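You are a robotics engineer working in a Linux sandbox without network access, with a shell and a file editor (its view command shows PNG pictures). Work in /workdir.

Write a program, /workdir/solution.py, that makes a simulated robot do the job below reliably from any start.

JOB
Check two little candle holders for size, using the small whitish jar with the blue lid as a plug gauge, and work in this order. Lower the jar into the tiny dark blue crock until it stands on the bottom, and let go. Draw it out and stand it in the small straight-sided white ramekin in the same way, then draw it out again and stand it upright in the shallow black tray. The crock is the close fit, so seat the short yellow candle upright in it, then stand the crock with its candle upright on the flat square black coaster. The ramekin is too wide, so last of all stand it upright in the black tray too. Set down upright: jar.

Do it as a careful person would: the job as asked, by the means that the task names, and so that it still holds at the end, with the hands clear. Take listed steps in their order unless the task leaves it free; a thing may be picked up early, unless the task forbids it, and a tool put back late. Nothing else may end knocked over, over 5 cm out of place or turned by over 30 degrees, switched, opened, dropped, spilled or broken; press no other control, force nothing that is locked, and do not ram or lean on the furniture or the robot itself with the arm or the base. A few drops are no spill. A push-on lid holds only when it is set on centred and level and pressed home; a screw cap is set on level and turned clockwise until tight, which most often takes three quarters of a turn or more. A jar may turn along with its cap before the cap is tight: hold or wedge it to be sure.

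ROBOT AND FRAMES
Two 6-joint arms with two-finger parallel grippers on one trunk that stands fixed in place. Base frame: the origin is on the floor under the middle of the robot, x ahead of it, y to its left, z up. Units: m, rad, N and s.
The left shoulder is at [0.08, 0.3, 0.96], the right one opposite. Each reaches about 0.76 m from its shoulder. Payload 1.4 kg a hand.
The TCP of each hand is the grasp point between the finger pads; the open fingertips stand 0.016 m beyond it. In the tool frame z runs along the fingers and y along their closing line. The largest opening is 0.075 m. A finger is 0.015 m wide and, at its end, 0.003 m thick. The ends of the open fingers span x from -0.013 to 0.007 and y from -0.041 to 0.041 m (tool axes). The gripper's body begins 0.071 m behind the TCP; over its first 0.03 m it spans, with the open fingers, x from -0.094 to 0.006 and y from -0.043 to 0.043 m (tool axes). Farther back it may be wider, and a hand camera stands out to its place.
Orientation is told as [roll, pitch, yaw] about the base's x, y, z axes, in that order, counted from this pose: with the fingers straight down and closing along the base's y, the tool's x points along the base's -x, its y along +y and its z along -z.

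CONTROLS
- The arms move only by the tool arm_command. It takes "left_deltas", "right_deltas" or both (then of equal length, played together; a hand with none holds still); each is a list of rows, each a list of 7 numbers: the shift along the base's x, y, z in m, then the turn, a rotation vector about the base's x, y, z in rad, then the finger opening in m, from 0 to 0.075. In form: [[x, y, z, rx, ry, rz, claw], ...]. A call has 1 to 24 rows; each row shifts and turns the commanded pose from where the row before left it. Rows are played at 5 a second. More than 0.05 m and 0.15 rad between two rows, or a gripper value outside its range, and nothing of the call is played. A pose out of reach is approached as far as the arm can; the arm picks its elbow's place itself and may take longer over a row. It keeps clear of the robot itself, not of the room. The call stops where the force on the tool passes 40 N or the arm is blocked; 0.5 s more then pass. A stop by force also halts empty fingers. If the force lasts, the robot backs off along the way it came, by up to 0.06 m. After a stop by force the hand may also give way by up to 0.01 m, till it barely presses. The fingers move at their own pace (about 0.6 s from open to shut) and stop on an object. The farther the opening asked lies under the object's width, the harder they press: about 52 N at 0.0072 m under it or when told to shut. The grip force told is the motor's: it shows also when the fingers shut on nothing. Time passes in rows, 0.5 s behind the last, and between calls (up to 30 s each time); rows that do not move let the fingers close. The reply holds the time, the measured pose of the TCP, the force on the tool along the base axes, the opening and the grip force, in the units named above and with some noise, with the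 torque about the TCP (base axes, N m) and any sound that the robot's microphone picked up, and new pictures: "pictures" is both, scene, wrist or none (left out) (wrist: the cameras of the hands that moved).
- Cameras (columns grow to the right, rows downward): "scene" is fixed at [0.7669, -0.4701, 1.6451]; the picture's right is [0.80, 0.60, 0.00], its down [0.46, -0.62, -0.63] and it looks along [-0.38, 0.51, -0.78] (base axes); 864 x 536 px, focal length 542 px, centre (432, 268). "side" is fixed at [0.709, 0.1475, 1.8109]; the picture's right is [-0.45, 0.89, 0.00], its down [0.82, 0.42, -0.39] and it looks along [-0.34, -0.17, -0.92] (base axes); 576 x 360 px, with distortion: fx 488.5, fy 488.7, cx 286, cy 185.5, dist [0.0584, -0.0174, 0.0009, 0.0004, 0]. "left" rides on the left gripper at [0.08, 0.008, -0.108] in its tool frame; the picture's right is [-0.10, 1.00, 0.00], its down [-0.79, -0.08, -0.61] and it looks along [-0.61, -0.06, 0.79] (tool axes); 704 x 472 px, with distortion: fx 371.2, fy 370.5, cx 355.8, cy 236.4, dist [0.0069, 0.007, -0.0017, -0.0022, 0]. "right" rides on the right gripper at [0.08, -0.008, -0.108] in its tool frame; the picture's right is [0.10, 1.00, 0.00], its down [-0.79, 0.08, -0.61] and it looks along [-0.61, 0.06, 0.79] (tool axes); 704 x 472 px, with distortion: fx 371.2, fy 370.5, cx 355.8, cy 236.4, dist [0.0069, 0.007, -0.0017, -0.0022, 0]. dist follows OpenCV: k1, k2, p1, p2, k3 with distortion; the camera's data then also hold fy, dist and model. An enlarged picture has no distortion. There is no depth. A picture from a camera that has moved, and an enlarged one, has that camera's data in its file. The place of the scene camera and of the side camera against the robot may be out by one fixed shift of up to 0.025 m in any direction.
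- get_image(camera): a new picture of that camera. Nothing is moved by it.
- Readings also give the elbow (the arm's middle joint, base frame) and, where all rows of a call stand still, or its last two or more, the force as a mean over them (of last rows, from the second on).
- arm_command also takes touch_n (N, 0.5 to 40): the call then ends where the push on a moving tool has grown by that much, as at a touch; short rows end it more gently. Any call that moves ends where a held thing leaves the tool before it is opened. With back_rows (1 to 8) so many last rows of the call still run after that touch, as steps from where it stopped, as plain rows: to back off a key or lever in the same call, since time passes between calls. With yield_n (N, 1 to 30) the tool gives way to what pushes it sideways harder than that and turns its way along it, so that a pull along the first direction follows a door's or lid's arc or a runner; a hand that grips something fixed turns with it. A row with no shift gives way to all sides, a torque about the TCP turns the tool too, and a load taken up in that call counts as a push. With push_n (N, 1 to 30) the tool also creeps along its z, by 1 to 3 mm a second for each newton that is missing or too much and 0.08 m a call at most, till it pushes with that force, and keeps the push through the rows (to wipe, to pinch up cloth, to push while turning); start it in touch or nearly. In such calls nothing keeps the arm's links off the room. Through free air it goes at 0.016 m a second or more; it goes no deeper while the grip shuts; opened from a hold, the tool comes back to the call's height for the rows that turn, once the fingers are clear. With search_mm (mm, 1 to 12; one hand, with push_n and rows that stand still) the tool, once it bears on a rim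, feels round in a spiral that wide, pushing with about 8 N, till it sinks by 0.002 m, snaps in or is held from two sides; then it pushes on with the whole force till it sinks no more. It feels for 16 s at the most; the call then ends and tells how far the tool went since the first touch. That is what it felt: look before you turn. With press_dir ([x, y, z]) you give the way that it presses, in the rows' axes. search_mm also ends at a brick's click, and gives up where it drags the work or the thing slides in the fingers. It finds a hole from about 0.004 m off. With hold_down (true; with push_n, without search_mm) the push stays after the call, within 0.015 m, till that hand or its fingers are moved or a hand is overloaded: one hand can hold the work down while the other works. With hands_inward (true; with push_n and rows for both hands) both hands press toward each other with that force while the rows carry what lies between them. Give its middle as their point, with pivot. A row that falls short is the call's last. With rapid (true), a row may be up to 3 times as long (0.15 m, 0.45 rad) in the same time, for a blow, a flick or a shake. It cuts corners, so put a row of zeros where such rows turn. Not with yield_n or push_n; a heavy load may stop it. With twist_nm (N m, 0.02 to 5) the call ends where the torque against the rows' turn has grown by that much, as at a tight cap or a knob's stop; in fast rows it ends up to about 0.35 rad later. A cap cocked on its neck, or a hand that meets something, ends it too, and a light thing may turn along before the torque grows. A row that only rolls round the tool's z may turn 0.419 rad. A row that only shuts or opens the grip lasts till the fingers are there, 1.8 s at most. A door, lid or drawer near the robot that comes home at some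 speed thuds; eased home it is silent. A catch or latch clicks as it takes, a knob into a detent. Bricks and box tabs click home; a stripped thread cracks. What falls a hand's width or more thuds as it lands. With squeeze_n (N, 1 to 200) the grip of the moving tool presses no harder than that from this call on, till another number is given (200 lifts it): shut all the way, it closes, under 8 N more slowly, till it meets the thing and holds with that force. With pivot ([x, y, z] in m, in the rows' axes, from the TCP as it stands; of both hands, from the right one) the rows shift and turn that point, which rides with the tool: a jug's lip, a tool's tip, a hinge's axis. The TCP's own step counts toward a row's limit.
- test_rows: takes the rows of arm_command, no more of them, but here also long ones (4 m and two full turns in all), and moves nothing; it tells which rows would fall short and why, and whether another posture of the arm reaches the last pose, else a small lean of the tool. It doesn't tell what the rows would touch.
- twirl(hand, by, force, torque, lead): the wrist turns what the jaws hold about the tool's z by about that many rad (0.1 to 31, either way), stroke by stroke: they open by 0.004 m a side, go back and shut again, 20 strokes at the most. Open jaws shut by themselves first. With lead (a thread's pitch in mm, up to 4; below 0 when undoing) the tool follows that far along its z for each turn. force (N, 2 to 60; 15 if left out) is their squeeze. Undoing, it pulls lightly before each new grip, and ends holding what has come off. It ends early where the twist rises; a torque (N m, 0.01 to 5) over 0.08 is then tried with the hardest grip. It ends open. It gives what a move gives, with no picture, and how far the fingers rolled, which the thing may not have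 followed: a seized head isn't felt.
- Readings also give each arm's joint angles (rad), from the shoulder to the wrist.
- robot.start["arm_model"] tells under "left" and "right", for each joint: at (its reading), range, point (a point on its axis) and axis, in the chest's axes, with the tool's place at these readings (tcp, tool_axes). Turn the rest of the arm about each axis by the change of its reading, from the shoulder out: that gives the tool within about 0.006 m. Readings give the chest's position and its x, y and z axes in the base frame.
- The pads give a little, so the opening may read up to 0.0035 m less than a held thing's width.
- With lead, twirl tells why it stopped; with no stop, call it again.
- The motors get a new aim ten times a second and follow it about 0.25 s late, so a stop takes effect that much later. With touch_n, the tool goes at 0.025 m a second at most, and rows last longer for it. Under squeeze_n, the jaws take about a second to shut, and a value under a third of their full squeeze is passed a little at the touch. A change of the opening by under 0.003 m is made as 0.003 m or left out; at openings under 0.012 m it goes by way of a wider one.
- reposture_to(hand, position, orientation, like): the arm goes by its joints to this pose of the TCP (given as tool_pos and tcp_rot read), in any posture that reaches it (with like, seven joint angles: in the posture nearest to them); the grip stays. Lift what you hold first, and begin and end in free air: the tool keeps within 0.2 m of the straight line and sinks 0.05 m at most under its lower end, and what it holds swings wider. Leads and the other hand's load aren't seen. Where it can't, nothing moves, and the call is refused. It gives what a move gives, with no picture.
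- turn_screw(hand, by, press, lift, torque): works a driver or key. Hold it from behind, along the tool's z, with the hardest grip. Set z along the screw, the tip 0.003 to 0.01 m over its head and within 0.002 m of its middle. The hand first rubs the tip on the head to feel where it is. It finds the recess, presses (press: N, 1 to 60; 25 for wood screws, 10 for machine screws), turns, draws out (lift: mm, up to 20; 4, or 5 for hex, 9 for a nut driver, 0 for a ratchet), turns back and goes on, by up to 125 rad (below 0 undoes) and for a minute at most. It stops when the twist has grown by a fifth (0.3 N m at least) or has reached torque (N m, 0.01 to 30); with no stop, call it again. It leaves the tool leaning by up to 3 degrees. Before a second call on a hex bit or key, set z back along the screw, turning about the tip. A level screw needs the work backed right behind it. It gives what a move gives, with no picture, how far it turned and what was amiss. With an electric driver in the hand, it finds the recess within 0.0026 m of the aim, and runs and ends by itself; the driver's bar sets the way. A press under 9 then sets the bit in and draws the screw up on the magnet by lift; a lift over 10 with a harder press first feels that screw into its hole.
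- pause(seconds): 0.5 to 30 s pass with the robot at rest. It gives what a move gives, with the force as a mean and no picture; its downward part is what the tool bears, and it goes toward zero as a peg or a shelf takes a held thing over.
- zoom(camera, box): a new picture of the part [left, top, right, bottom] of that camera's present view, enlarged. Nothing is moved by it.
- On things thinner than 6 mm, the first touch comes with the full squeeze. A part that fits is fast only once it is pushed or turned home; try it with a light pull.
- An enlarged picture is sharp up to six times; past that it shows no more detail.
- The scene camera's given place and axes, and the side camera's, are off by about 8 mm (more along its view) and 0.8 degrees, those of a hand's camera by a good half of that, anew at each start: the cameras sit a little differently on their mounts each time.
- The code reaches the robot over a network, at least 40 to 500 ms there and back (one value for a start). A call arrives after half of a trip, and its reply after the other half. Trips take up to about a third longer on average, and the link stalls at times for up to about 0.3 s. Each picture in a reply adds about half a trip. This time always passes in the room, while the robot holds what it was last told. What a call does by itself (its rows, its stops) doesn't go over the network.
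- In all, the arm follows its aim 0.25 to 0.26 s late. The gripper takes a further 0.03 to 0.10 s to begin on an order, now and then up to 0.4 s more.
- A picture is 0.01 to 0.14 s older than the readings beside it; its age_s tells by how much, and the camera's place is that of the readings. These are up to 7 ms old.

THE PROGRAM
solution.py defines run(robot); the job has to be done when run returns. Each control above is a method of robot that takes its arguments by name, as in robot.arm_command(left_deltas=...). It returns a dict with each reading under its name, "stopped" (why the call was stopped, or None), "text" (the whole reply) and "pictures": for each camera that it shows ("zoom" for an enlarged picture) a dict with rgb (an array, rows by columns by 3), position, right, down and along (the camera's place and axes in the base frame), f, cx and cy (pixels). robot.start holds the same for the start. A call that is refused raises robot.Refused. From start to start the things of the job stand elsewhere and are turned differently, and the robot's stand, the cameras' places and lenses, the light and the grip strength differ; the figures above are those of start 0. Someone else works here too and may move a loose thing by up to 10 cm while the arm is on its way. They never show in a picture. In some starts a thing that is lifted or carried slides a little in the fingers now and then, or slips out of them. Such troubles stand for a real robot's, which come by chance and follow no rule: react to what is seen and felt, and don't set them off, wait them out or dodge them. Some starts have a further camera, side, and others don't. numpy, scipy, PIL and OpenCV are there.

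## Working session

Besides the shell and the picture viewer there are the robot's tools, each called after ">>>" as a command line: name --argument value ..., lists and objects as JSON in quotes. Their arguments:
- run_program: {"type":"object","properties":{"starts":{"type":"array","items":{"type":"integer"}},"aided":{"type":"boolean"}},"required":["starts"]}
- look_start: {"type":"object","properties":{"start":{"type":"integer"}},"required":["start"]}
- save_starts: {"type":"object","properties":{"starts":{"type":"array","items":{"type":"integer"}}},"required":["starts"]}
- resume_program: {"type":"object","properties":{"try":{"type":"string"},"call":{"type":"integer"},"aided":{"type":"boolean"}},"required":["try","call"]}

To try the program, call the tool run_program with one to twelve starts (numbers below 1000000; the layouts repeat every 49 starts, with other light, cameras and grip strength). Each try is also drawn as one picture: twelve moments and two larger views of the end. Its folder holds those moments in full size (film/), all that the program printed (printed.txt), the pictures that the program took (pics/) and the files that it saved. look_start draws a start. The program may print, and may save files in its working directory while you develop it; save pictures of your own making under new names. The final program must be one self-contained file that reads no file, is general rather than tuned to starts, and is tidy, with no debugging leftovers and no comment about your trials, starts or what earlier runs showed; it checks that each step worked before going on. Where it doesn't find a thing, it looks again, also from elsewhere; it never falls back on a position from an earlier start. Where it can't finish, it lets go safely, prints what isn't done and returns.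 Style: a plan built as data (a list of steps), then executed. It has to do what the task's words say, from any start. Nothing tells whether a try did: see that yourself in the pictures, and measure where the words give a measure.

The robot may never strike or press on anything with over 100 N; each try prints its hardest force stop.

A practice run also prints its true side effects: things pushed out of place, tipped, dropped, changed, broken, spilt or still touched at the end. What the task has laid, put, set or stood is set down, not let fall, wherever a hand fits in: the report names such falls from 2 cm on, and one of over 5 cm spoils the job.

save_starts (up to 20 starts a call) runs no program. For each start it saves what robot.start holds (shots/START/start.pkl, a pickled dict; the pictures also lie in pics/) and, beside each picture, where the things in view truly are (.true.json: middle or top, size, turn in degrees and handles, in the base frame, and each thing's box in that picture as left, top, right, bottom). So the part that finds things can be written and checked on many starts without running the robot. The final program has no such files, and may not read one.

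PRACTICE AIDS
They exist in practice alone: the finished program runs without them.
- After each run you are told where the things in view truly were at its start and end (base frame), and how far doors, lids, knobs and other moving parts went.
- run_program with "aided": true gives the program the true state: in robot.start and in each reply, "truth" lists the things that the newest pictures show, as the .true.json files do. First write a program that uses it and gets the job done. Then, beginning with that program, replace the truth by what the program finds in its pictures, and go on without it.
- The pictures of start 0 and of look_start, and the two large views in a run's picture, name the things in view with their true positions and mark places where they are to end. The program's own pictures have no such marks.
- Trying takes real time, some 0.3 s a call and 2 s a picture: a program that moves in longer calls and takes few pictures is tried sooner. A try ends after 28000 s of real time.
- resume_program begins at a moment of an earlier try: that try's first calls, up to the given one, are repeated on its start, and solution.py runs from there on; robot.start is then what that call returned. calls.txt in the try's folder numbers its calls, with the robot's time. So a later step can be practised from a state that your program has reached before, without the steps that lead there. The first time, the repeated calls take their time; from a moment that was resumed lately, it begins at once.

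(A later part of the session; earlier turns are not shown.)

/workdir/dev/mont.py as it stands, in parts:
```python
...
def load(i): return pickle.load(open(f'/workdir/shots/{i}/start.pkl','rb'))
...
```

View /workdir/dev/m0.png

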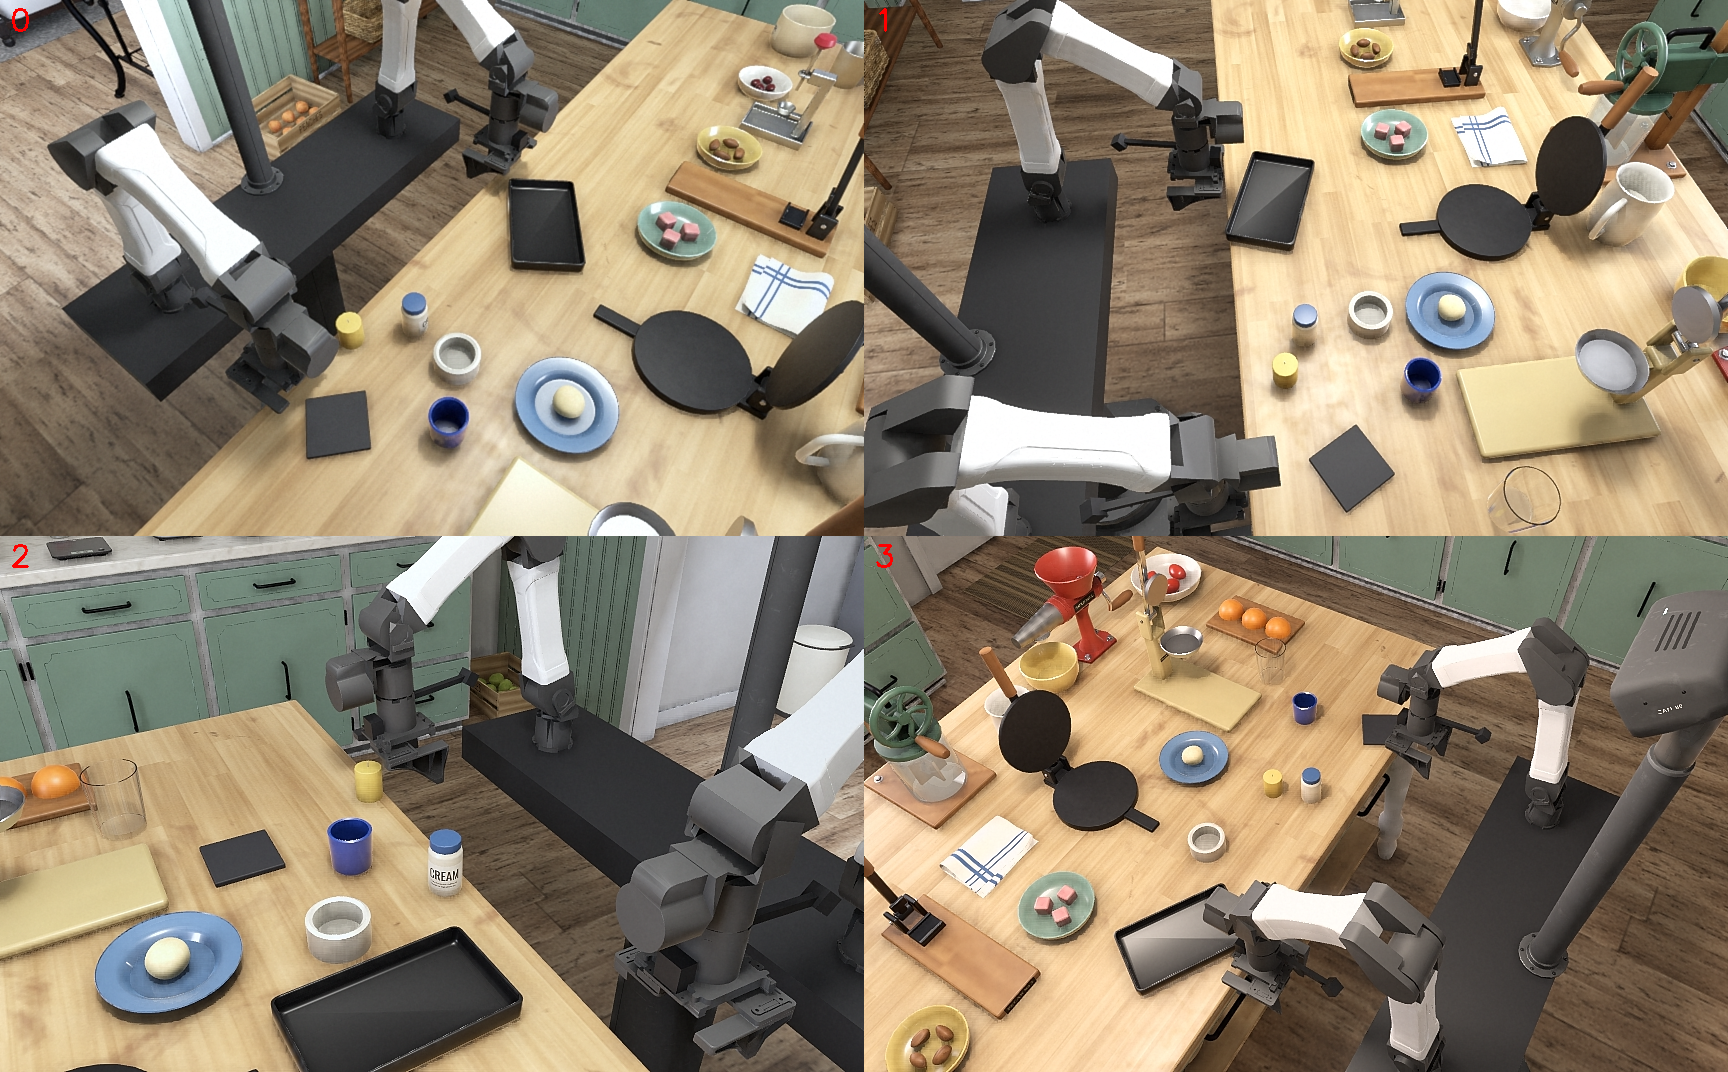

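View /workdir/dev/m32.png

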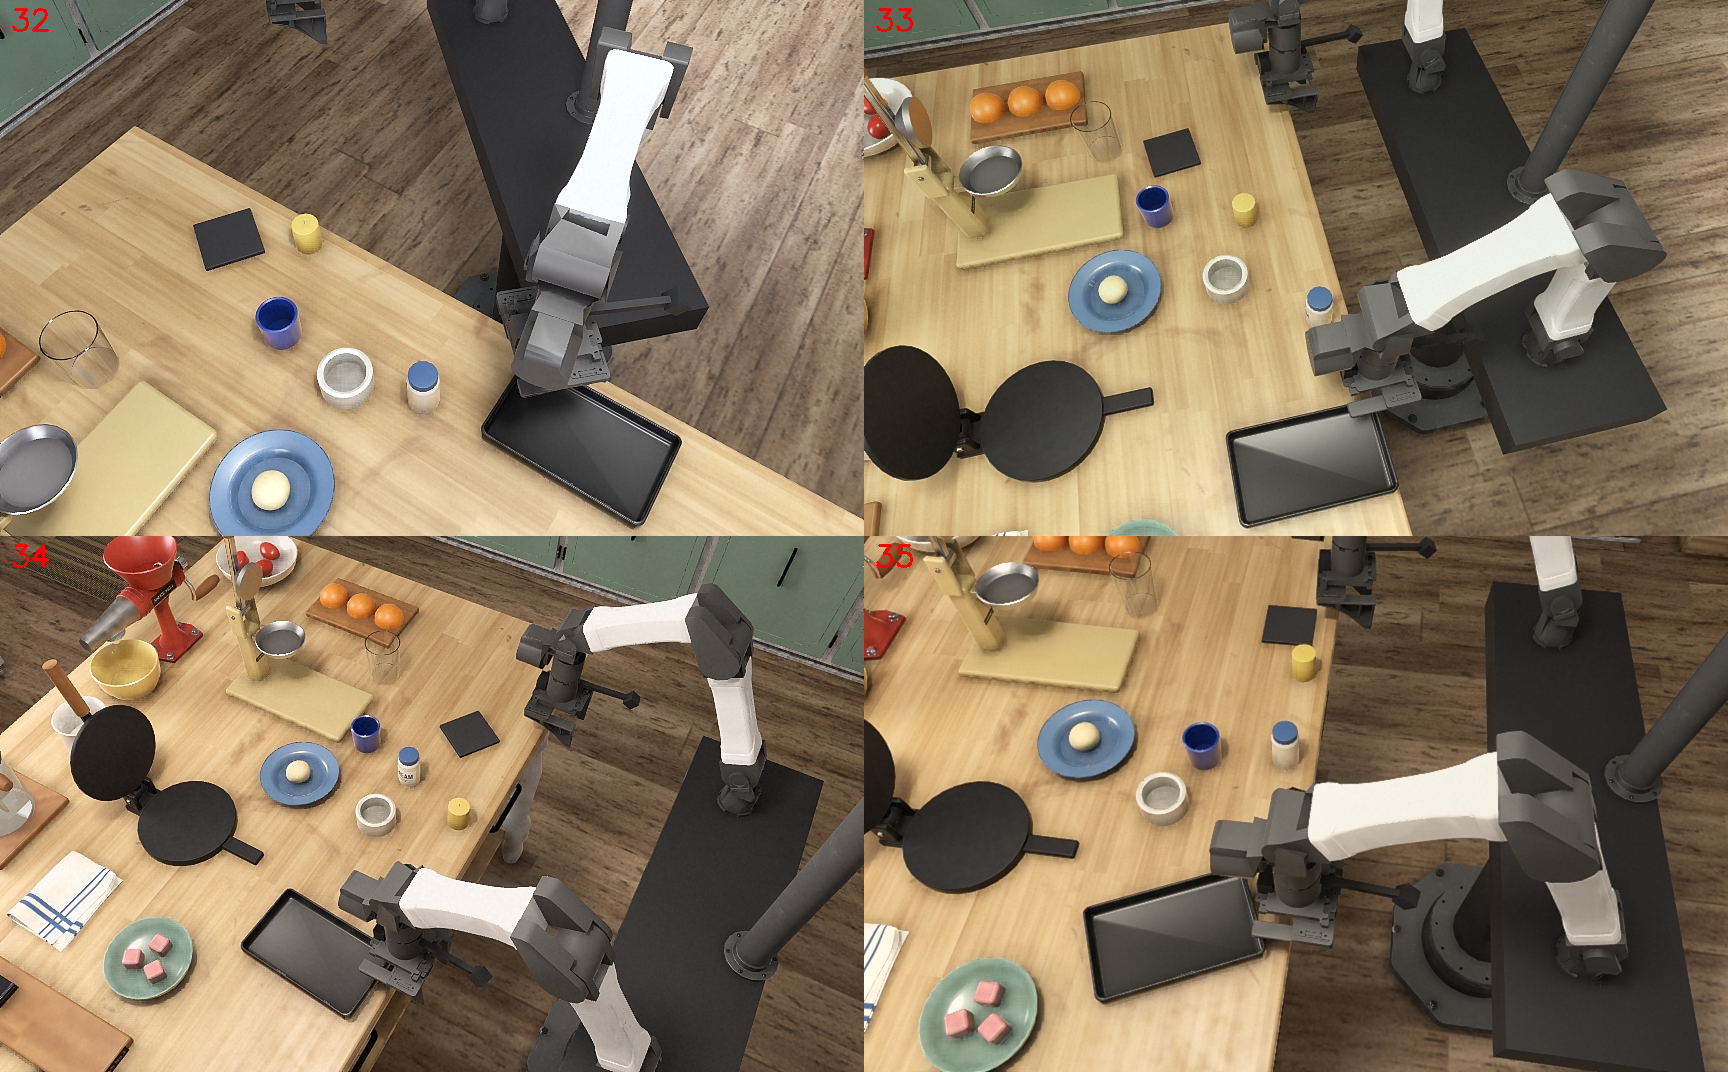

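View /workdir/dev/m8.png

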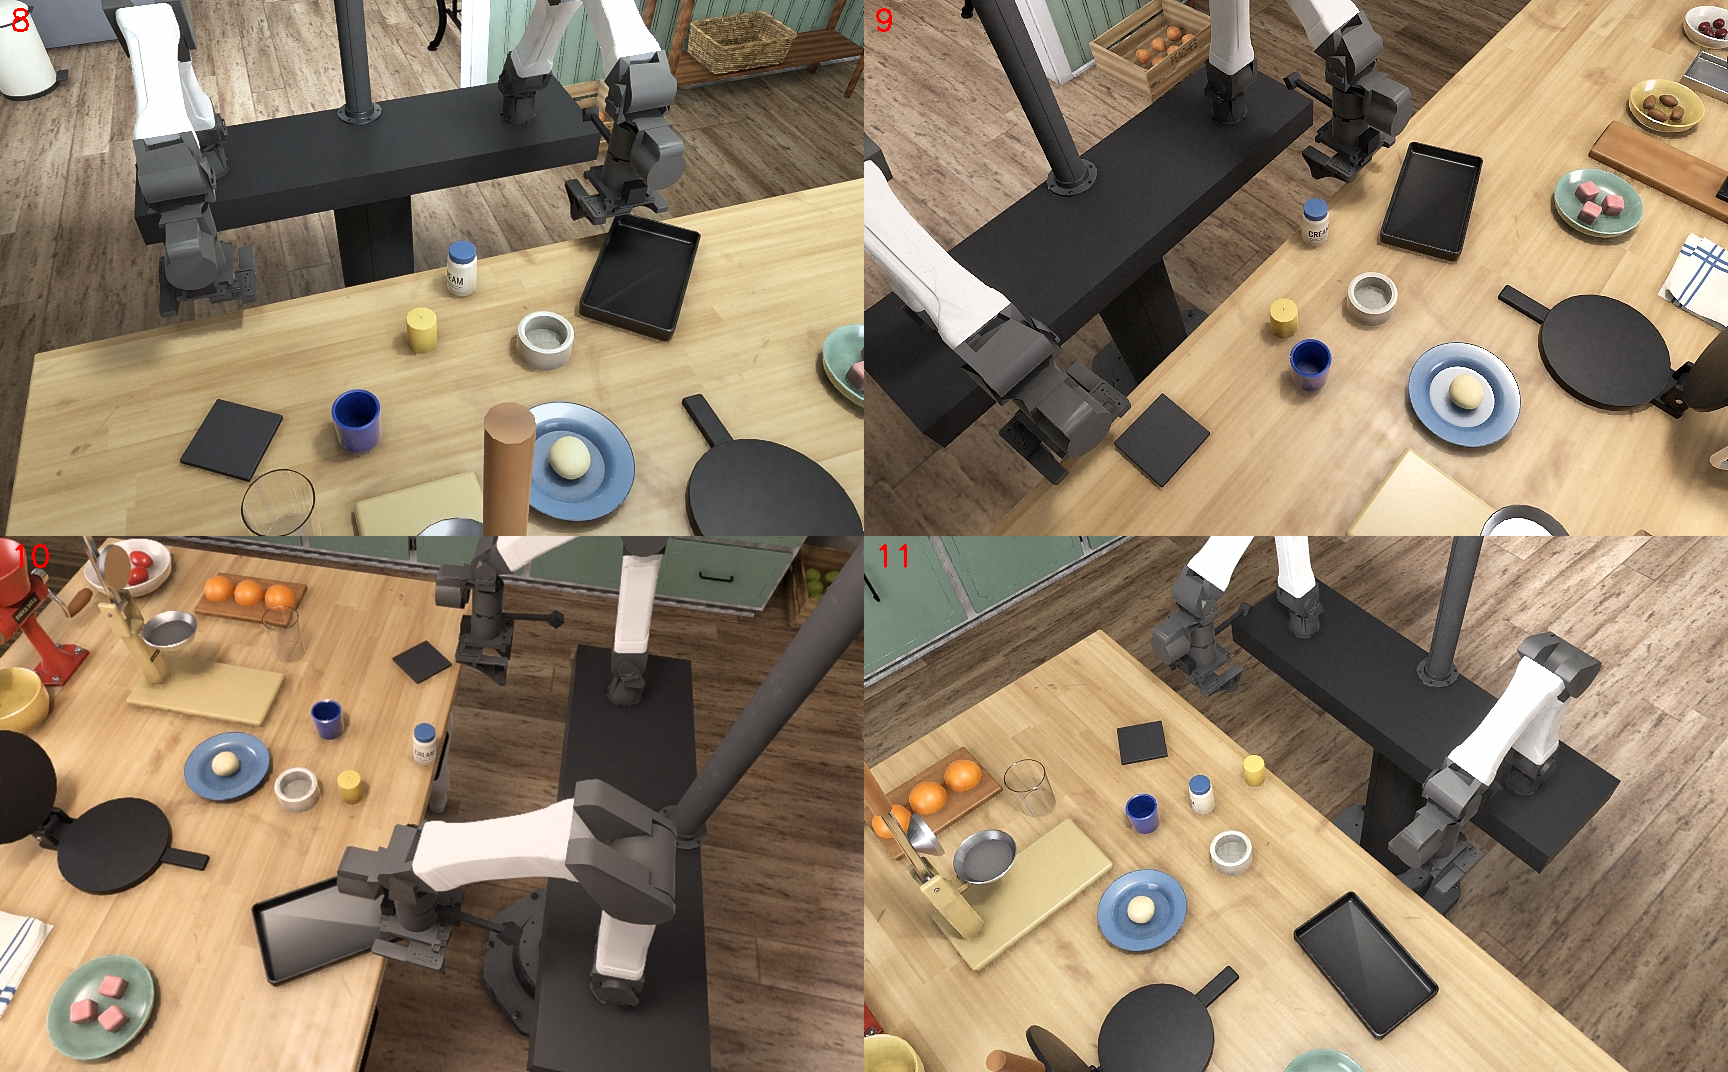

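```bash
cd /workdir; python3 - <<'E'
import json,pickle,numpy as np
names=['miniature jar','miniature blue crock','ramekin','votive candle','slate coaster','black drip tray']
from collections import defaultdict
S=defaultdict(set)
for i in range(40):
    T={}
    for c in ['scene','side','left','right']:
        try: t=json.load(open(f'/workdir/shots/{i}/pics/000_{c}.true.json'))['things']
        except: continue
        for a in t:
            S[a['name']].add(tuple(a.get('size',[]))+tuple(a.get('foot_top_z',[]))+((a['top'][2],) if 'top' in a else ()))
    s=pickle.load(open(f'/workdir/shots/{i}/start.pkl','rb'))
    p=s['pictures']
    print(i,s['left_tool_pos'],s['right_tool_pos'],[ (c,p[c]['rgb'].shape[:2],p[c]['f'], 'dist' in p[c]) for c in p if c!='left'], p['side']['position'] if 'side' in p else None)
for k,v in S.items(): print(k,v)
E
```

```text
0 [0.3061, 0.3002, 0.8847] [0.3085, -0.2997, 0.8844] [('scene', (536, 864), 542.3, False), ('right', (472, 704), 371.2, True), ('side', (360, 576), 488.5, True)] [0.709  0.1475 1.8109]
1 [0.3065, 0.3003, 0.8846] [0.3061, -0.2997, 0.884] [('scene', (536, 864), 564.7, False), ('right', (472, 704), 371.2, True), ('side', (360, 576), 360.1, True)] [0.2392 0.1041 1.8489]
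2 [0.3036, 0.3, 0.8891] [0.3089, -0.298, 0.8854] [('scene', (536, 864), 736.3, False), ('right', (472, 704), 371.2, True), ('side', (360, 576), 488.5, True)] [0.3235 0.0599 1.8483]
3 [0.3081, 0.3003, 0.8855] [0.3077, -0.2993, 0.8845] [('scene', (536, 864), 683.7, False), ('right', (472, 704), 371.2, True), ('side', (360, 576), 310.0, True)] [0.4834 0.0897 1.9242]
4 [0.3973, 0.3029, 0.885] [0.3973, -0.3007, 0.8843] [('scene', (536, 864), 517.2, False), ('right', (472, 704), 371.2, True), ('side', (360, 576), 453.2, True)] [0.2776 0.1319 1.8908]
5 [0.3091, 0.2998, 0.8859] [0.308, -0.3019, 0.8847] [('scene', (536, 864), 551.0, False), ('right', (472, 704), 371.2, True), ('side', (360, 576), 488.5, True)] [0.3307 0.0364 2.225 ]
6 [0.2895, 0.3773, 0.8884] [0.3048, -0.301, 0.8839] [('scene', (536, 864), 574.0, False), ('right', (472, 704), 371.2, True), ('side', (360, 576), 488.5, True)] [ 0.3255 -0.116   1.8903]
7 [0.3044, 0.3001, 0.8861] [0.3057, -0.2983, 0.8844] [('scene', (536, 864), 730.5, False), ('right', (472, 704), 371.2, True), ('side', (360, 576), 365.3, True)] [ 0.3738 -0.3299  1.8872]
8 [0.398, 0.3023, 0.8858] [0.3985, -0.3032, 0.8845] [('scene', (536, 864), 684.9, False), ('right', (472, 704), 371.2, True), ('side', (360, 576), 470.0, True)] [ 0.4066 -0.1912  1.9273]
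9 [0.3023, 0.3004, 0.8899] [0.306, -0.2998, 0.8845] [('scene', (536, 864), 616.0, False), ('right', (472, 704), 371.2, True), ('side', (360, 576), 488.5, True)] [0.1776 0.0996 1.8732]
10 [0.3085, 0.299, 0.8856] [0.3089, -0.3004, 0.8848] [('scene', (536, 864), 557.7, False), ('right', (472, 704), 371.2, True), ('side', (360, 576), 394.4, True)] [ 0.2277 -0.1562  1.8615]
11 [0.3063, 0.3012, 0.8842] [0.3059, -0.2998, 0.8842] [('scene', (536, 864), 736.3, False), ('right', (472, 704), 371.2, True), ('side', (360, 576), 347.3, True)] [0.4775 0.1554 1.9123]
12 [0.3067, 0.299, 0.8844] [0.3056, -0.3022, 0.8842] [('scene', (536, 864), 532.1, False), ('right', (472, 704), 371.2, True), ('side', (360, 576), 488.5, True)] [0.1231 0.271  2.2264]
13 [0.3977, 0.3011, 0.8858] [0.3986, -0.2987, 0.8846] [('scene', (536, 864), 494.6, False), ('right', (472, 704), 371.2, True), ('side', (360, 576), 471.9, True)] [0.4559 0.1163 1.9361]
14 [0.399, 0.3019, 0.8846] [0.3994, -0.3026, 0.8842] [('scene', (536, 864), 527.9, False), ('right', (472, 704), 371.2, True), ('side', (360, 576), 386.8, True)] [0.5582 0.3076 1.8702]
15 [0.3058, 0.2978, 0.8848] [0.3053, -0.3022, 0.8844] [('scene', (536, 864), 680.3, False), ('right', (472, 704), 371.2, True), ('side', (360, 576), 406.0, True)] [0.4449 0.3792 1.8892]
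16 [0.3056, 0.2998, 0.8847] [0.3057, -0.3023, 0.8839] [('scene', (536, 864), 706.4, False), ('right', (472, 704), 371.2, True), ('side', (360, 576), 488.5, True)] [0.1761 0.0428 1.8827]
17 [0.3067, 0.3023, 0.8843] [0.3028, -0.3018, 0.8839] [('scene', (536, 864), 596.7, False), ('right', (472, 704), 371.2, True), ('side', (360, 576), 340.7, True)] [ 0.7158 -0.2211  1.84  ]
18 [0.3058, 0.3007, 0.8846] [0.3039, -0.3022, 0.8842] [('scene', (536, 864), 638.2, False), ('right', (472, 704), 371.2, True), ('side', (360, 576), 468.6, True)] [0.4876 0.1525 1.897 ]
19 [0.3978, 0.3003, 0.8858] [0.3973, -0.2977, 0.8843] [('scene', (536, 864), 736.3, False), ('right', (472, 704), 371.2, True), ('side', (360, 576), 472.8, True)] [0.6117 0.0471 1.9029]
20 [0.3055, 0.2999, 0.8842] [0.3972, -0.2995, 0.8843] [('scene', (536, 864), 549.8, False), ('right', (472, 704), 371.2, True), ('side', (360, 576), 488.5, True)] [0.1946 0.1038 1.9046]
21 [0.306, 0.2994, 0.8843] [0.3061, -0.3002, 0.8845] [('scene', (536, 864), 655.3, False), ('right', (472, 704), 371.2, True), ('side', (360, 576), 488.5, True)] [0.4996 0.2701 1.8512]
22 [0.3056, 0.3002, 0.8854] [0.3066, -0.3019, 0.8845] [('scene', (536, 864), 736.3, False), ('right', (472, 704), 371.2, True), ('side', (360, 576), 390.6, True)] [0.4414 0.3673 1.8666]
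23 [0.3052, 0.2979, 0.885] [0.3061, -0.3003, 0.8845] [('scene', (536, 864), 494.8, False), ('right', (472, 704), 371.2, True), ('side', (360, 576), 488.5, True)] [0.6703 0.1749 1.8966]
24 [0.3071, 0.3018, 0.885] [0.3058, -0.3025, 0.884] [('scene', (536, 864), 582.2, False), ('right', (472, 704), 371.2, True), ('side', (360, 576), 488.5, True)] [0.2221 0.0548 1.8863]
25 [0.3939, 0.3003, 0.8908] [0.3976, -0.3002, 0.8855] [('scene', (536, 864), 736.3, False), ('right', (472, 704), 371.2, True), ('side', (360, 576), 370.6, True)] [0.5292 0.4075 1.8726]
26 [0.3976, 0.3005, 0.886] [0.3972, -0.3004, 0.8841] [('scene', (536, 864), 736.3, False), ('right', (472, 704), 371.2, True), ('side', (360, 576), 488.5, True)] [0.5027 0.0848 1.8345]
27 [0.3956, 0.2976, 0.8865] [0.3973, -0.3011, 0.8843] [('scene', (536, 864), 540.2, False), ('right', (472, 704), 371.2, True), ('side', (360, 576), 412.9, True)] [0.57   0.3052 1.861 ]
28 [0.3083, 0.3001, 0.8853] [0.3067, -0.3005, 0.8847] [('scene', (536, 864), 613.5, False), ('right', (472, 704), 371.2, True), ('side', (360, 576), 488.5, True)] [ 0.248  -0.1211  1.8625]
29 [0.3971, 0.3005, 0.8854] [0.3987, -0.3026, 0.8845] [('scene', (536, 864), 577.5, False), ('right', (472, 704), 371.2, True), ('side', (360, 576), 382.4, True)] [ 0.8086 -0.01    1.9032]
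30 [0.3035, 0.2986, 0.8886] [0.3082, -0.3021, 0.885] [('scene', (536, 864), 617.5, False), ('right', (472, 704), 371.2, True), ('side', (360, 576), 430.2, True)] [0.5728 0.225  1.9511]
31 [0.3045, 0.3006, 0.8875] [0.3046, -0.2983, 0.884] [('scene', (536, 864), 592.3, False), ('right', (472, 704), 371.2, True), ('side', (360, 576), 488.5, True)] [ 0.3477 -0.0354  1.8971]
32 [0.1587, 0.533, 0.9813] [0.3966, -0.3009, 0.8844] [('scene', (536, 864), 736.3, False), ('right', (472, 704), 371.2, True), ('side', (360, 576), 456.0, True)] [0.3337 0.3132 2.0395]
33 [0.3057, 0.2976, 0.8847] [0.3063, -0.299, 0.8841] [('scene', (536, 864), 599.1, False), ('right', (472, 704), 371.2, True), ('side', (360, 576), 332.8, True)] [ 0.6761 -0.0541  1.8642]
34 [0.3994, 0.2988, 0.8857] [0.3969, -0.3024, 0.8846] [('scene', (536, 864), 736.3, False), ('right', (472, 704), 371.2, True), ('side', (360, 576), 456.3, True)] [0.5333 0.1465 1.8999]
35 [0.3978, 0.2997, 0.8855] [0.3974, -0.299, 0.8849] [('scene', (536, 864), 637.2, False), ('right', (472, 704), 371.2, True), ('side', (360, 576), 488.5, True)] [0.5781 0.1688 2.2419]
36 [0.3064, 0.3002, 0.8834] [0.3038, -0.3017, 0.8845] [('scene', (536, 864), 565.5, False), ('right', (472, 704), 371.2, True), ('side', (360, 576), 488.5, True)] [ 0.3333 -0.0972  1.9506]
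37 [0.3064, 0.3, 0.8841] [0.3071, -0.302, 0.8842] [('scene', (536, 864), 564.2, False), ('right', (472, 704), 371.2, True), ('side', (360, 576), 488.5, True)] [0.5543 0.2821 1.8338]
38 [0.3991, 0.3015, 0.886] [0.3979, -0.2979, 0.8849] [('scene', (536, 864), 617.7, False), ('right', (472, 704), 371.2, True), ('side', (360, 576), 488.5, True)] [0.7275 0.1288 1.8065]
39 [0.3045, 0.2998, 0.885] [0.3058, -0.3016, 0.8843] [('scene', (536, 864), 547.8, False), ('right', (472, 704), 371.2, True), ('side', (360, 576), 488.5, True)] [0.7326 0.2661 1.8697]
miniature jar {(0.042, 0.042, 0.075, 0.88, 0.955)}
blue pot {(0.033, 0.033, 0.886)}
ramekin {(0.042, 0.042, 0.888), (0.072, 0.072, 0.035, 0.88, 0.915)}
black drip tray {(0.22, 0.13, 0.025, 0.88, 0.905)}
votive candle {(0.04, 0.04, 0.05, 0.88, 0.93)}
miniature blue crock {(0.056, 0.055, 0.055, 0.88, 0.935)}
slate coaster {(0.09, 0.09, 0.008, 0.88, 0.888)}
canning table right drawer {()}
canning table middle drawer {()}
half-frozen pork cube {(0.027, 0.027, 0.027, 0.885, 0.912)}
pork dish {(0.14, 0.133, 0.029, 0.88, 0.909)}
juice glass {(0.072, 0.07, 0.09, 0.88, 0.97)}
masa dough ball {()}
dough plate {(0.15, 0.15, 0.024, 0.88, 0.904)}
```

```bash
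cd /workdir; cat > dev/kin.py <<'E'
import numpy as np, pickle, json
from scipy.spatial.transform import Rotation as Rot
def load(i): return pickle.load(open(f'/workdir/shots/{i}/start.pkl','rb'))
def truth(i):
    T={}
    for c in ['scene','side','left','right']:
        try: t=json.load(open(f'/workdir/shots/{i}/pics/000_{c}.true.json'))['things']
        except Exception: continue
        for a in t:
            if 'centre' in a: T[a['name']]=a
    return T
def rv(v):
    v=np.asarray(v,float); a=np.linalg.norm(v)
    if a<1e-12: return np.eye(3)
    k=v/a; K=np.array([[0,-k[2],k[1]],[k[2],0,-k[0]],[-k[1],k[0],0]])
    return np.eye(3)+np.sin(a)*K+(1-np.cos(a))*K@K
J=[0,1,3,4,5,6]
class Arm:
    def __init__(s,start,side):
        m=start['arm_model'][side]; c=np.array(start['chest position'])
        s.at=np.array(m['at'])[J]; s.rng=np.array(m['range'])[J]
        s.pt=np.array(m['point'])[J]+c; s.ax=np.array(m['axis'])[J]; s.ax/=np.linalg.norm(s.ax,axis=1)[:,None]
        s.tcp=np.array(m['tcp'])+c; s.R0=np.array(m['tool_axes']).T
        u,_,v=np.linalg.svd(s.R0); s.R0=u@v
    def fk(s,q,full=False):
        R=np.eye(3); t=np.zeros(3); P=[];A=[]
        for i in range(6):
            P.append(R@s.pt[i]+t); A.append(R@s.ax[i])
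            Ri=rv(s.ax[i]*(q[i]-s.at[i])); ti=s.pt[i]-Ri@s.pt[i]
            t=R@ti+t; R=R@Ri
        p=R@s.tcp+t; R=R@s.R0
        return (p,R,np.array(P),np.array(A)) if full else (p,R)
    def ik(s,p,R,q=None,it=60):
        q=np.array(s.at if q is None else q,float)
        for k in range(it):
            p1,R1,P,A=s.fk(q,True)
            e=np.r_[p-p1,0.2*Rot.from_matrix(R@R1.T).as_rotvec()]
            if np.linalg.norm(e)<1e-5: break
            Jm=np.vstack([np.cross(A,p1-P).T,0.2*A.T])
            d=np.linalg.solve(Jm.T@Jm+1e-4*np.eye(6),Jm.T@e)
            d*=min(1,0.4/np.abs(d).max())
            q=np.clip(q+d,s.rng[:,0],s.rng[:,1])
        return q,np.linalg.norm(e)
DOWN=np.diag([-1.,1,-1])
def ori(yaw,tilt,roll=0):
    return rv([0,0,yaw])@rv([0,-tilt,0])@DOWN@rv([0,0,roll])
E
cat > dev/reach.py <<'E'
from kin import *
s=load(0); a=Arm(s,'right')
m=s['arm_model']['right']
p,R,P,A=a.fk(a.at,True)
print(np.round((P-p)@R,4)); print(np.round(A@R,3))
for z in (0.925,1.01):
  print('z',z)
  for tilt in range(-70,81,10):
    row=[]
    for yaw in range(0,181,15):
        best=0;q=None
        for r in np.arange(0.30,0.80,0.01):
            q0=np.array([0,0.5,1.5,0.9,1.57,0]) if q is None else q
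            if q is None: q0[5]=-min(np.radians(yaw),2)
            qq,e=a.ik(np.array([0.06+r,-0.3,z]),ori(np.radians(yaw),np.radians(tilt)),q0,25)
            if e<5e-4: best=r;q=qq
            elif best>0: break
        row.append(best)
    print(f'{tilt:4d} camz{0.108*np.cos(np.radians(tilt))-0.08*np.sin(np.radians(tilt)):6.3f}',' '.join(f'{b:.2f}' for b in row))
E
cd dev; time python3 reach.py
```

```text
[[ 2.479e-01  1.700e-03 -3.760e-02]
 [ 2.274e-01  1.400e-03 -7.830e-02]
 [ 1.881e-01 -2.000e-04 -3.394e-01]
 [-4.390e-02 -4.000e-04 -2.403e-01]
 [-8.350e-02 -1.000e-04 -1.664e-01]
 [-4.400e-02  0.000e+00 -1.310e-01]]
[[-0.011 -0.006 -1.   ]
 [-0.003  1.    -0.006]
 [-0.003  1.    -0.006]
 [-0.003  1.    -0.006]
 [ 1.     0.003  0.   ]
 [-0.     0.     1.   ]]
z 0.925
 -70 camz 0.112 0.00 0.00 0.00 0.00 0.00 0.00 0.00 0.53 0.50 0.00 0.00 0.00 0.00
 -60 camz 0.123 0.00 0.00 0.00 0.00 0.00 0.00 0.37 0.54 0.61 0.32 0.00 0.00 0.00
 -50 camz 0.131 0.00 0.00 0.00 0.00 0.00 0.30 0.42 0.53 0.60 0.33 0.00 0.00 0.00
 -40 camz 0.134 0.00 0.00 0.00 0.00 0.00 0.35 0.45 0.53 0.59 0.33 0.00 0.00 0.00
 -30 camz 0.134 0.00 0.00 0.00 0.00 0.33 0.39 0.46 0.52 0.57 0.31 0.00 0.00 0.00
 -20 camz 0.129 0.30 0.30 0.32 0.35 0.38 0.42 0.47 0.51 0.55 0.00 0.00 0.00 0.00
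 -10 camz 0.120 0.37 0.37 0.38 0.40 0.42 0.45 0.47 0.50 0.53 0.00 0.00 0.00 0.00
   0 camz 0.108 0.43 0.43 0.44 0.44 0.45 0.46 0.47 0.49 0.50 0.00 0.00 0.00 0.00
  10 camz 0.092 0.49 0.48 0.48 0.48 0.48 0.48 0.47 0.47 0.32 0.00 0.00 0.00 0.00
  20 camz 0.074 0.53 0.53 0.52 0.52 0.51 0.49 0.47 0.44 0.00 0.00 0.00 0.00 0.00
  30 camz 0.054 0.58 0.57 0.56 0.55 0.53 0.50 0.46 0.41 0.00 0.00 0.00 0.00 0.00
  40 camz 0.031 0.62 0.62 0.60 0.58 0.55 0.51 0.45 0.00 0.00 0.00 0.00 0.00 0.00
  50 camz 0.008 0.66 0.66 0.64 0.61 0.57 0.52 0.42 0.00 0.00 0.00 0.00 0.00 0.00
  60 camz-0.015 0.70 0.70 0.68 0.65 0.60 0.53 0.00 0.00 0.00 0.00 0.00 0.00 0.00
  70 camz-0.038 0.73 0.73 0.71 0.68 0.62 0.53 0.00 0.00 0.00 0.00 0.00 0.00 0.00
  80 camz-0.060 0.76 0.75 0.73 0.70 0.65 0.00 0.00 0.00 0.00 0.00 0.00 0.00 0.00
z 1.01
 -70 camz 0.112 0.00 0.00 0.00 0.00 0.00 0.00 0.00 0.48 0.50 0.00 0.00 0.00 0.00
 -60 camz 0.123 0.00 0.00 0.00 0.00 0.00 0.00 0.00 0.49 0.60 0.32 0.00 0.00 0.00
 -50 camz 0.131 0.00 0.00 0.00 0.00 0.00 0.00 0.00 0.48 0.58 0.33 0.00 0.00 0.00
 -40 camz 0.134 0.00 0.00 0.00 0.00 0.00 0.00 0.00 0.47 0.55 0.33 0.00 0.00 0.00
 -30 camz 0.134 0.00 0.00 0.00 0.00 0.00 0.00 0.34 0.46 0.53 0.31 0.00 0.00 0.00
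 -20 camz 0.129 0.00 0.00 0.00 0.00 0.00 0.00 0.36 0.44 0.49 0.00 0.00 0.00 0.00
 -10 camz 0.120 0.00 0.00 0.00 0.00 0.00 0.33 0.37 0.41 0.45 0.00 0.00 0.00 0.00
   0 camz 0.108 0.33 0.33 0.34 0.34 0.35 0.36 0.37 0.38 0.40 0.00 0.00 0.00 0.00
  10 camz 0.092 0.42 0.42 0.42 0.41 0.40 0.39 0.37 0.34 0.00 0.00 0.00 0.00 0.00
  20 camz 0.074 0.48 0.48 0.47 0.46 0.44 0.41 0.35 0.00 0.00 0.00 0.00 0.00 0.00
  30 camz 0.054 0.53 0.53 0.52 0.50 0.48 0.42 0.31 0.00 0.00 0.00 0.00 0.00 0.00
  40 camz 0.031 0.58 0.58 0.56 0.54 0.51 0.44 0.00 0.00 0.00 0.00 0.00 0.00 0.00
  50 camz 0.008 0.63 0.62 0.61 0.58 0.53 0.45 0.00 0.00 0.00 0.00 0.00 0.00 0.00
  60 camz-0.015 0.67 0.67 0.65 0.61 0.56 0.45 0.00 0.00 0.00 0.00 0.00 0.00 0.00
  70 camz-0.038 0.71 0.71 0.69 0.65 0.59 0.00 0.00 0.00 0.00 0.00 0.00 0.00 0.00
  80 camz-0.060 0.74 0.74 0.72 0.68 0.63 0.00 0.00 0.00 0.00 0.00 0.00 0.00 0.00
real	1m0.266s
user	1m0.266s
sys	0m0.056s
```

```bash
cd /workdir; cat > solution.py <<'E'
import os, sys, pickle, time
import numpy as np
from scipy.spatial.transform import Rotation as Rot
DOWN=np.diag([-1.,1,-1])
def rv(v): return Rot.from_rotvec(v).as_matrix()
def ori(yaw,tilt): return rv([0,0,np.radians(yaw)])@rv([0,-np.radians(tilt),0])@DOWN
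def pose(r,h): return np.array(r[h+'_tool_pos']), Rot.from_euler('xyz',r[h+'_tcp_rot']).as_matrix()@DOWN
def run(robot):
    print(os.getcwd(), os.path.exists('/workdir/dev/kin.py'), [a for a in dir(robot) if a[0]!='_'])
    log=[]
    cmd={h:pose(robot.start,h) for h in ('left','right')}
    def go(h,p,R,op=0.075,**kw):
        p0,R0=cmd[h]; d=np.array(p)-p0; w=Rot.from_matrix(R@R0.T).as_rotvec()
        n=int(max(1,np.ceil(np.linalg.norm(d)/0.03),np.ceil(np.linalg.norm(w)/0.12)))
        rows=[list(d/n)+list(w/n)+[op]]*n+[[0]*6+[op]]*2
        r=robot.arm_command(**{h+'_deltas':rows},**kw); cmd[h]=(np.array(p),R)
        pm,Rm=pose(r,h)
        print(h,np.round(p,3),'err',np.round((pm-p)*1000,1),np.round(np.degrees(Rot.from_matrix(Rm@R.T).as_rotvec()),2),r['stopped'],r[h+'_ft_force'],r['time_s'])
        log.append(r); return r
    r=go('right',[0.308,-0.3,1.0],ori(0,0)); print(r['text']); print(r.keys())
    r=go('right',[0.45,-0.3,1.02],ori(0,30),pictures='both'); print(r['text'])
    r=go('right',[0.45,-0.2,1.02],ori(15,30),pictures='both')
    r=go('right',[0.50,-0.22,1.0],ori(10,40),pictures='both')
    r=go('right',[0.43,-0.17,1.02],ori(30,25),pictures='both')
    r=go('right',[0.42,-0.25,1.04],ori(30,25),pictures='both')
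    r=go('right',[0.55,-0.3,1.08],ori(0,70),pictures='both')
    log.append(robot.zoom(camera='scene',box=[200,150,500,400]))
    print(log[-1]['text'],log[-1].keys(),{k:v for k,v in log[-1]['pictures']['zoom'].items() if k!='rgb'},log[-1]['pictures']['zoom']['rgb'].shape)
    r=go('right',[0.40,-0.36,1.0],ori(0,10))
    for b in ([385,285,445,345],[420,320,500,400],[410,385,490,465],[320,300,380,360],[490,165,610,285]):
        log.append(robot.zoom(camera='scene',box=b))
    r=robot.test_rows(right_deltas=[[0.4,0,0,0,0,0,0.075]]); print(r)
    pickle.dump(log,open('log.pkl','wb'))
E
```

```text
(no output)
```

>>> run_program --starts '[0]' --aided true

```text
start 0: the program ran to its end; ended at 17 s after 15 calls; force stops 0; side effects: none; picture: runs/003_start0/film.png
truly, at the start (base frame, m): miniature jar middle [0.447, -0.107, 0.917], turned 129.0 degrees; blue pot top [0.593, -0.218, 0.886], turned 80.0 degrees; ramekin top [0.54, -0.121, 0.888], turned 109.0 degrees; black drip tray middle [0.503, 0.218, 0.892], turned 123.0 degrees; votive candle middle [0.379, -0.185, 0.905], turned -167.0 degrees; miniature blue crock middle [0.593, -0.218, 0.908], turned 80.0 degrees; slate coaster middle [0.459, -0.305, 0.884], turned -44.0 degrees; ramekin middle [0.54, -0.121, 0.897], turned 109.0 degrees; canning table right drawer middle [0.556, -0.293, 0.743], slid to 0.0 (shut 0.0, open 0.36); canning table middle drawer middle [0.556, 0.3, 0.743], slid to 0.0 (shut 0.0, open 0.36); half-frozen pork cube middle [0.687, 0.353, 0.898], turned 150.0 degrees; half-frozen pork cube middle [0.71, 0.314, 0.898], turned -90.0 degrees; pork dish middle [0.71, 0.34, 0.895], turned -90.0 degrees; juice glass middle [0.71, -0.4, 0.925], turned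 -90.0 degrees; half-frozen pork cube middle [0.733, 0.353, 0.898], turned 30.0 degrees
truly, at the end (base frame, m): miniature jar middle [0.447, -0.107, 0.917], turned 129.0 degrees; blue pot top [0.593, -0.218, 0.886], turned 80.0 degrees; ramekin top [0.54, -0.121, 0.888], turned 109.0 degrees; black drip tray middle [0.503, 0.218, 0.892], turned 123.0 degrees; votive candle middle [0.379, -0.185, 0.905], turned -167.0 degrees; miniature blue crock middle [0.593, -0.218, 0.908], turned 80.0 degrees; slate coaster middle [0.459, -0.305, 0.884], turned -44.0 degrees; ramekin middle [0.54, -0.121, 0.897], turned 109.0 degrees; canning table middle drawer middle [0.556, 0.3, 0.743], slid to 0.0 (shut 0.0, open 0.36); canning table right drawer middle [0.556, -0.293, 0.743], slid to 0.0 (shut 0.0, open 0.36); juice glass middle [0.71, -0.4, 0.925], turned -90.0 degrees; half-frozen pork cube middle [0.687, 0.353, 0.898], turned 150.0 degrees; half-frozen pork cube middle [0.71, 0.314, 0.898], turned -90.0 degrees; pork dish middle [0.71, 0.34, 0.895], turned -90.0 degrees; masa dough ball middle [0.712, -0.084, 0.902]; dough plate middle [0.71, -0.085, 0.892], turned -90.0 degrees
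truly, parts that move: canning table right drawer slides from 0 (shut) to 360 (open) mm: 0 at the start, 0 to 0 on the way, 0 at the end; canning table middle drawer slides from 0 (shut) to 360 (open) mm: 0 at the start, 0 to 0 on the way, 0 at the end; citrus press lever turns from 0 (shut) to 85 (open) degrees: 0 at the start, 0 to 0 on the way, 0 at the end
 (row 1: joint 4 at its end (1 is at the shoulder); short by 0.309 m and 0.0 rad; no clear posture reaches the last pose from here)', 'truth': [{'name': 'miniature jar', 'centre': [0.447, -0.107, 0.917], 'size': [0.042, 0.042, 0.075], 'yaw': 129.0, 'tilt': 0, 'foot_top_z': [0.88, 0.955]}, {'name': 'blue pot', 'top': [0.593, -0.218, 0.886], 'size': [0.033, 0.033], 'yaw': 80.0}, {'name': 'ramekin', 'top': [0.54, -0.121, 0.888], 'size': [0.042, 0.042], 'yaw': 109.0}, {'name': 'black drip tray', 'centre': [0.503, 0.218, 0.892], 'size': [0.22, 0.13, 0.025], 'yaw': 123.0, 'tilt': 0, 'foot_top_z': [0.88, 0.905]}, {'name': 'votive candle', 'centre': [0.379, -0.185, 0.905], 'size': [0.04, 0.04, 0.05], 'yaw': -167.0, 'tilt': 0, 'foot_top_z': [0.88, 0.93]}, {'name': 'miniature blue crock', 'centre': [0.593, -0.218, 0.908], 'size': [0.056, 0.055, 0.055], 'yaw': 80.0, 'tilt': 0, 'foot_top_z': [0.88, 0.935]}, {'name': 'slate coaster', 'centre': [0.459, -0.305, 0.884], 'size': [0.09, 0.09, 0.008], 'yaw': -44.0, 'tilt': 0, 'foot_top_z': [0.88, 0.888]}, {'name': 'ramekin', 'centre': [0.54, -0.121, 0.897], 'size': [0.072, 0.072, 0.035], 'yaw': 109.0, 'tilt': 0, 'foot_top_z': [0.88, 0.915]}, {'name': 'canning table middle drawer', 'centre': [0.556, 0.3, 0.743], 'handles': [[0.358, 0.3, 0.758]], 'moves': 'slides', 'axis': [-1.0, 0.0, 0.0], 'now': 0.0, 'shut_open': [0.0, 0.36]}, {'name': 'canning table right drawer', 'centre': [0.556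, -0.293, 0.743], 'handles': [[0.358, -0.293, 0.758]], 'moves': 'slides', 'axis': [-1.0, 0.0, 0.0], 'now': 0.0, 'shut_open': [0.0, 0.36]}, {'name': 'juice glass', 'centre': [0.71, -0.4, 0.925], 'size': [0.072, 0.07, 0.09], 'yaw': -90.0, 'tilt': 0, 'foot_top_z': [0.88, 0.97]}, {'name': 'half-frozen pork cube', 'centre': [0.687, 0.353, 0.898], 'size': [0.027, 0.027, 0.027], 'yaw': 150.0, 'tilt': 0, 'foot_top_z': [0.885, 0.912]}, {'name': 'half-frozen pork cube', 'centre': [0.71, 0.314, 0.898], 'size': [0.027, 0.027, 0.027], 'yaw': -90.0, 'tilt': 0, 'foot_top_z': [0.885, 0.912]}, {'name': 'pork dish', 'centre': [0.71, 0.34, 0.895], 'size': [0.14, 0.133, 0.029], 'yaw': -90.0, 'tilt': 0, 'foot_top_z': [0.88, 0.909]}, {'name': 'masa dough ball', 'centre': [0.712, -0.084, 0.902], 'corners': [[0.691, -0.078, 0.903], [0.706, -0.106, 0.902], [0.734, -0.09, 0.9], [0.719, -0.062, 0.901]], 'top_z': 0.92}, {'name': 'dough plate', 'centre': [0.71, -0.085, 0.892], 'size': [0.15, 0.15, 0.024], 'yaw': -90.0, 'tilt': 0, 'foot_top_z': [0.88, 0.904]}], 'pictures': {}}
```

```bash
cd /workdir; ls runs runs/003_start0 runs/003_start0/pics; cut -c1-420 runs/003_start0/printed.txt | head -60; cat runs/003_start0/calls.txt | cut -c1-150
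```

```text
runs:
003_start0

runs/003_start0:
calls.txt
film
film.png
log.pkl
pics
printed.txt
solution.py

runs/003_start0/pics:
000_left.json
000_left.png
000_right.json
000_right.png
000_scene.json
000_scene.png
000_side.json
000_side.png
002_right.json
002_right.png
002_scene.json
002_scene.png
003_right.json
003_right.png
003_scene.json
003_scene.png
004_right.json
004_right.png
004_scene.json
004_scene.png
005_right.json
005_right.png
005_scene.json
005_scene.png
006_right.json
006_right.png
006_scene.json
006_scene.png
007_right.json
007_right.png
007_scene.json
007_scene.png
008_zoom.json
008_zoom.png
010_zoom.json
010_zoom.png
011_zoom.json
011_zoom.png
012_zoom.json
012_zoom.png
013_zoom.json
013_zoom.png
014_zoom.json
014_zoom.png
/workdir/runs/003_start0 True ['Refused', 'start']
right [ 0.308 -0.3    1.   ] err [-0.5  0.6 -4.7] [-0.23  0.8   0.4 ] None [0.5, 0.7, -3.3] 1.8
time_s: 1.8
left_tool_pos: [0.3061, 0.3001, 0.8847]
left_tcp_rot: [0.007, -0.002, -0.009]
left_ft_force: [-0.2, 0.5, 0.7]
left_mean force: [0.08, -0.14, 0.1]
left_moment: [0.01, 0.01, 0.0]
left_opening: 0.075
left_grip_force: 0.1
left_joint angles: [0.003, 0.138, 0.0, 2.065, 0.937, 1.578, -0.005]
left_elbow: [0.116, 0.2999, 1.2209]
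right_tool_pos: [0.3075, -0.2994, 0.9953]
right_tcp_rot: [-0.004, 0.014, 0.007]
right_ft_force: [0.5, 0.7, -3.3]
right_mean force: [-0.82, 0.35, -2.12]
right_moment: [0.0, -0.01, -0.01]
right_opening: 0.075
right_grip_force: 0.0
right_joint angles: [0.005, 0.087, 0.0, 1.677, 1.391, 1.574, -0.002]
right_elbow: [0.1031, -0.3, 1.2231]
right joints allow a turn about the tool's z of: [2.094, -2.094]
chest position: [-0.0001, -0.0, 0.9601]
chest axes: [[1.0, 0.0, 0.0], [0.0, 1.0, 0.0], [0.0, 0.0, 1.0]]
dict_keys(['stopped', 'text', 'time_s', 'left_tool_pos', 'left_tcp_rot', 'left_ft_force', 'left_mean force', 'left_moment', 'left_opening', 'left_grip_force', 'left_joint angles', 'left_elbow', 'right_tool_pos', 'right_tcp_rot', 'right_ft_force', 'right_mean force', 'right_moment', 'right_opening', 'right_grip_force', 'right_joint angles', 'right_elbow', "right joints allow a turn about the tool's z of", 'chest posit
right [ 0.45 -0.3   1.02] err [-4.3  0.9  0.2] [-0.    0.38  0.11] None [-4.1, 1.3, -2.0] 3.8
time_s: 3.8
left_tool_pos: [0.3061, 0.3001, 0.8847]
left_tcp_rot: [0.007, -0.002, -0.009]
left_ft_force: [0.8, -0.1, -0.1]
left_mean force: [0.21, -0.45, 0.04]
left_moment: [0.01, 0.01, -0.02]
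left_opening: 0.075
left_grip_force: 0.0
left_joint angles: [0.003, 0.138, 0.0, 2.065, 0.937, 1.578, -0.005]
left_elbow: [0.116, 0.2999, 1.2209]
right_tool_pos: [0.4457, -0.2991, 1.0202]
right_tcp_rot: [0.0, -0.517, 0.002]
right_ft_force: [-4.1, 1.3, -2.0]
right_mean force: [-4.79, -0.02, -2.64]
right_moment: [0.04, 0.05, -0.01]
right_opening: 0.075
right_grip_force: 0.0
right_joint angles: [0.003, 0.131, 0.0, 1.564, 0.929, 1.573, 0.002]
right_elbow: [0.1139, -0.3, 1.2221]
right joints allow a turn about the tool's z of: [2.094, -2.094]
chest position: [-0.0001, -0.0, 0.9601]
chest axes: [[1.0, 0.0, 0.0], [0.0, 1.0, 0.0], [0.0, 0.0, 1.0]]
right [ 0.45 -0.2   1.02] err [-2.  -2.3  0.7] [ 0.13 -0.11 -0.62] None [-4.3, -1.3, -1.9] 5.6
right [ 0.5  -0.22  1.  ] err [-2.5  1.4  5.6] [-0.05 -0.23  0.53] None [-0.7, 0.6, 0.9] 7.0
right [ 0.43 -0.17  1.02] err [-0.8 -2.4  0.8] [-0.06 -0.41 -0.61] None [-3.0, -1.4, -1.5] 8.9
right [ 0.42 -0.25  1.04] err [ 2.5  1.2 -1.9] [-0.41 -0.22 -0.31] None [3.1, 1.3, 2.4] 10.6
right [ 0.55 -0.3   1.08] err [-1.2  1.9  6.9] [-0.34 -0.59  0.4 ] None [-1.5, 0.2, 1.7] 13.2
2.14 times; it has an f, cx and cy of its own dict_keys(['stopped', 'text', '2.14 times; it has an f, cx and cy of its own', 'truth', 'pictures']) {'position': array([ 0.7669, -0.4701,  1.6451]), 'right': array([0.8034, 0.5954, 0.    ]), 'down': array([ 0.4618, -0.6231, -0.6312]), 'along': array([-0.3758,  0.5072, -0.7756]), 'f': 1162.8, 'cx': 607.8, 'cy': 253.0, 'age_s': 0.042} (536, 864, 3)
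right [ 0.4  -0.36  1.  ] err [-1.1  1.8  1.1] [ 0.17 -0.31 -0.26] None [-4.5, 1.3, -2.3] 16.2
{'stopped': None, 'text': 'right hand would fall short: row 1 (row 1: joint 4 at its end (1 is at the shoulder); short by 0.309 m and 0.0 rad; no clear posture reaches the last pose from here)', 'right hand would fall short': 'row 1 (row 1: joint 4 at its end (1 is at the shoulder); short by 0.309 m and 0.0 rad; no clear posture reaches the last pose from here)', 'truth': [{'name': 'miniature jar', 'centre': [0.447, 
1 1.8 s arm_command
2 3.8 s arm_command
3 5.6 s arm_command
4 7.0 s arm_command
5 8.9 s arm_command
6 10.6 s arm_command
7 13.2 s arm_command
8 13.3 s zoom
9 16.2 s arm_command
10 16.2 s zoom
11 16.3 s zoom
12 16.4 s zoom
13 16.5 s zoom
14 16.6 s zoom
15 16.7 s test_rows
```

```bash
cd /workdir; cat > dev/mo.py <<'E'
import sys, cv2, numpy as np
# mo.py out cols scale files...
out,cols,sc=sys.argv[1],int(sys.argv[2]),float(sys.argv[3])
ims=[cv2.imread(f) for f in sys.argv[4:]]
ims=[cv2.resize(i,None,fx=sc,fy=sc,interpolation=cv2.INTER_AREA if sc<1 else cv2.INTER_CUBIC) for i in ims]
H=max(i.shape[0] for i in ims);W=max(i.shape[1] for i in ims)
rows=(len(ims)+cols-1)//cols
m=np.zeros((rows*H,cols*W,3),np.uint8)
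for k,(i,f) in enumerate(zip(ims,sys.argv[4:])):
    cv2.putText(i,f.split('/')[-1][:-4],(4,14),0,0.5,(0,0,255),1)
    m[k//cols*H:k//cols*H+i.shape[0],k%cols*W:k%cols*W+i.shape[1]]=i
cv2.imwrite(out,m)
E
P=runs/003_start0/pics; python3 dev/mo.py dev/a.png 3 0.8 $P/00[2-7]_right.png;  python3 dev/mo.py dev/b.png 3 0.62 $P/*zoom.png
```

```text
(no output)
```

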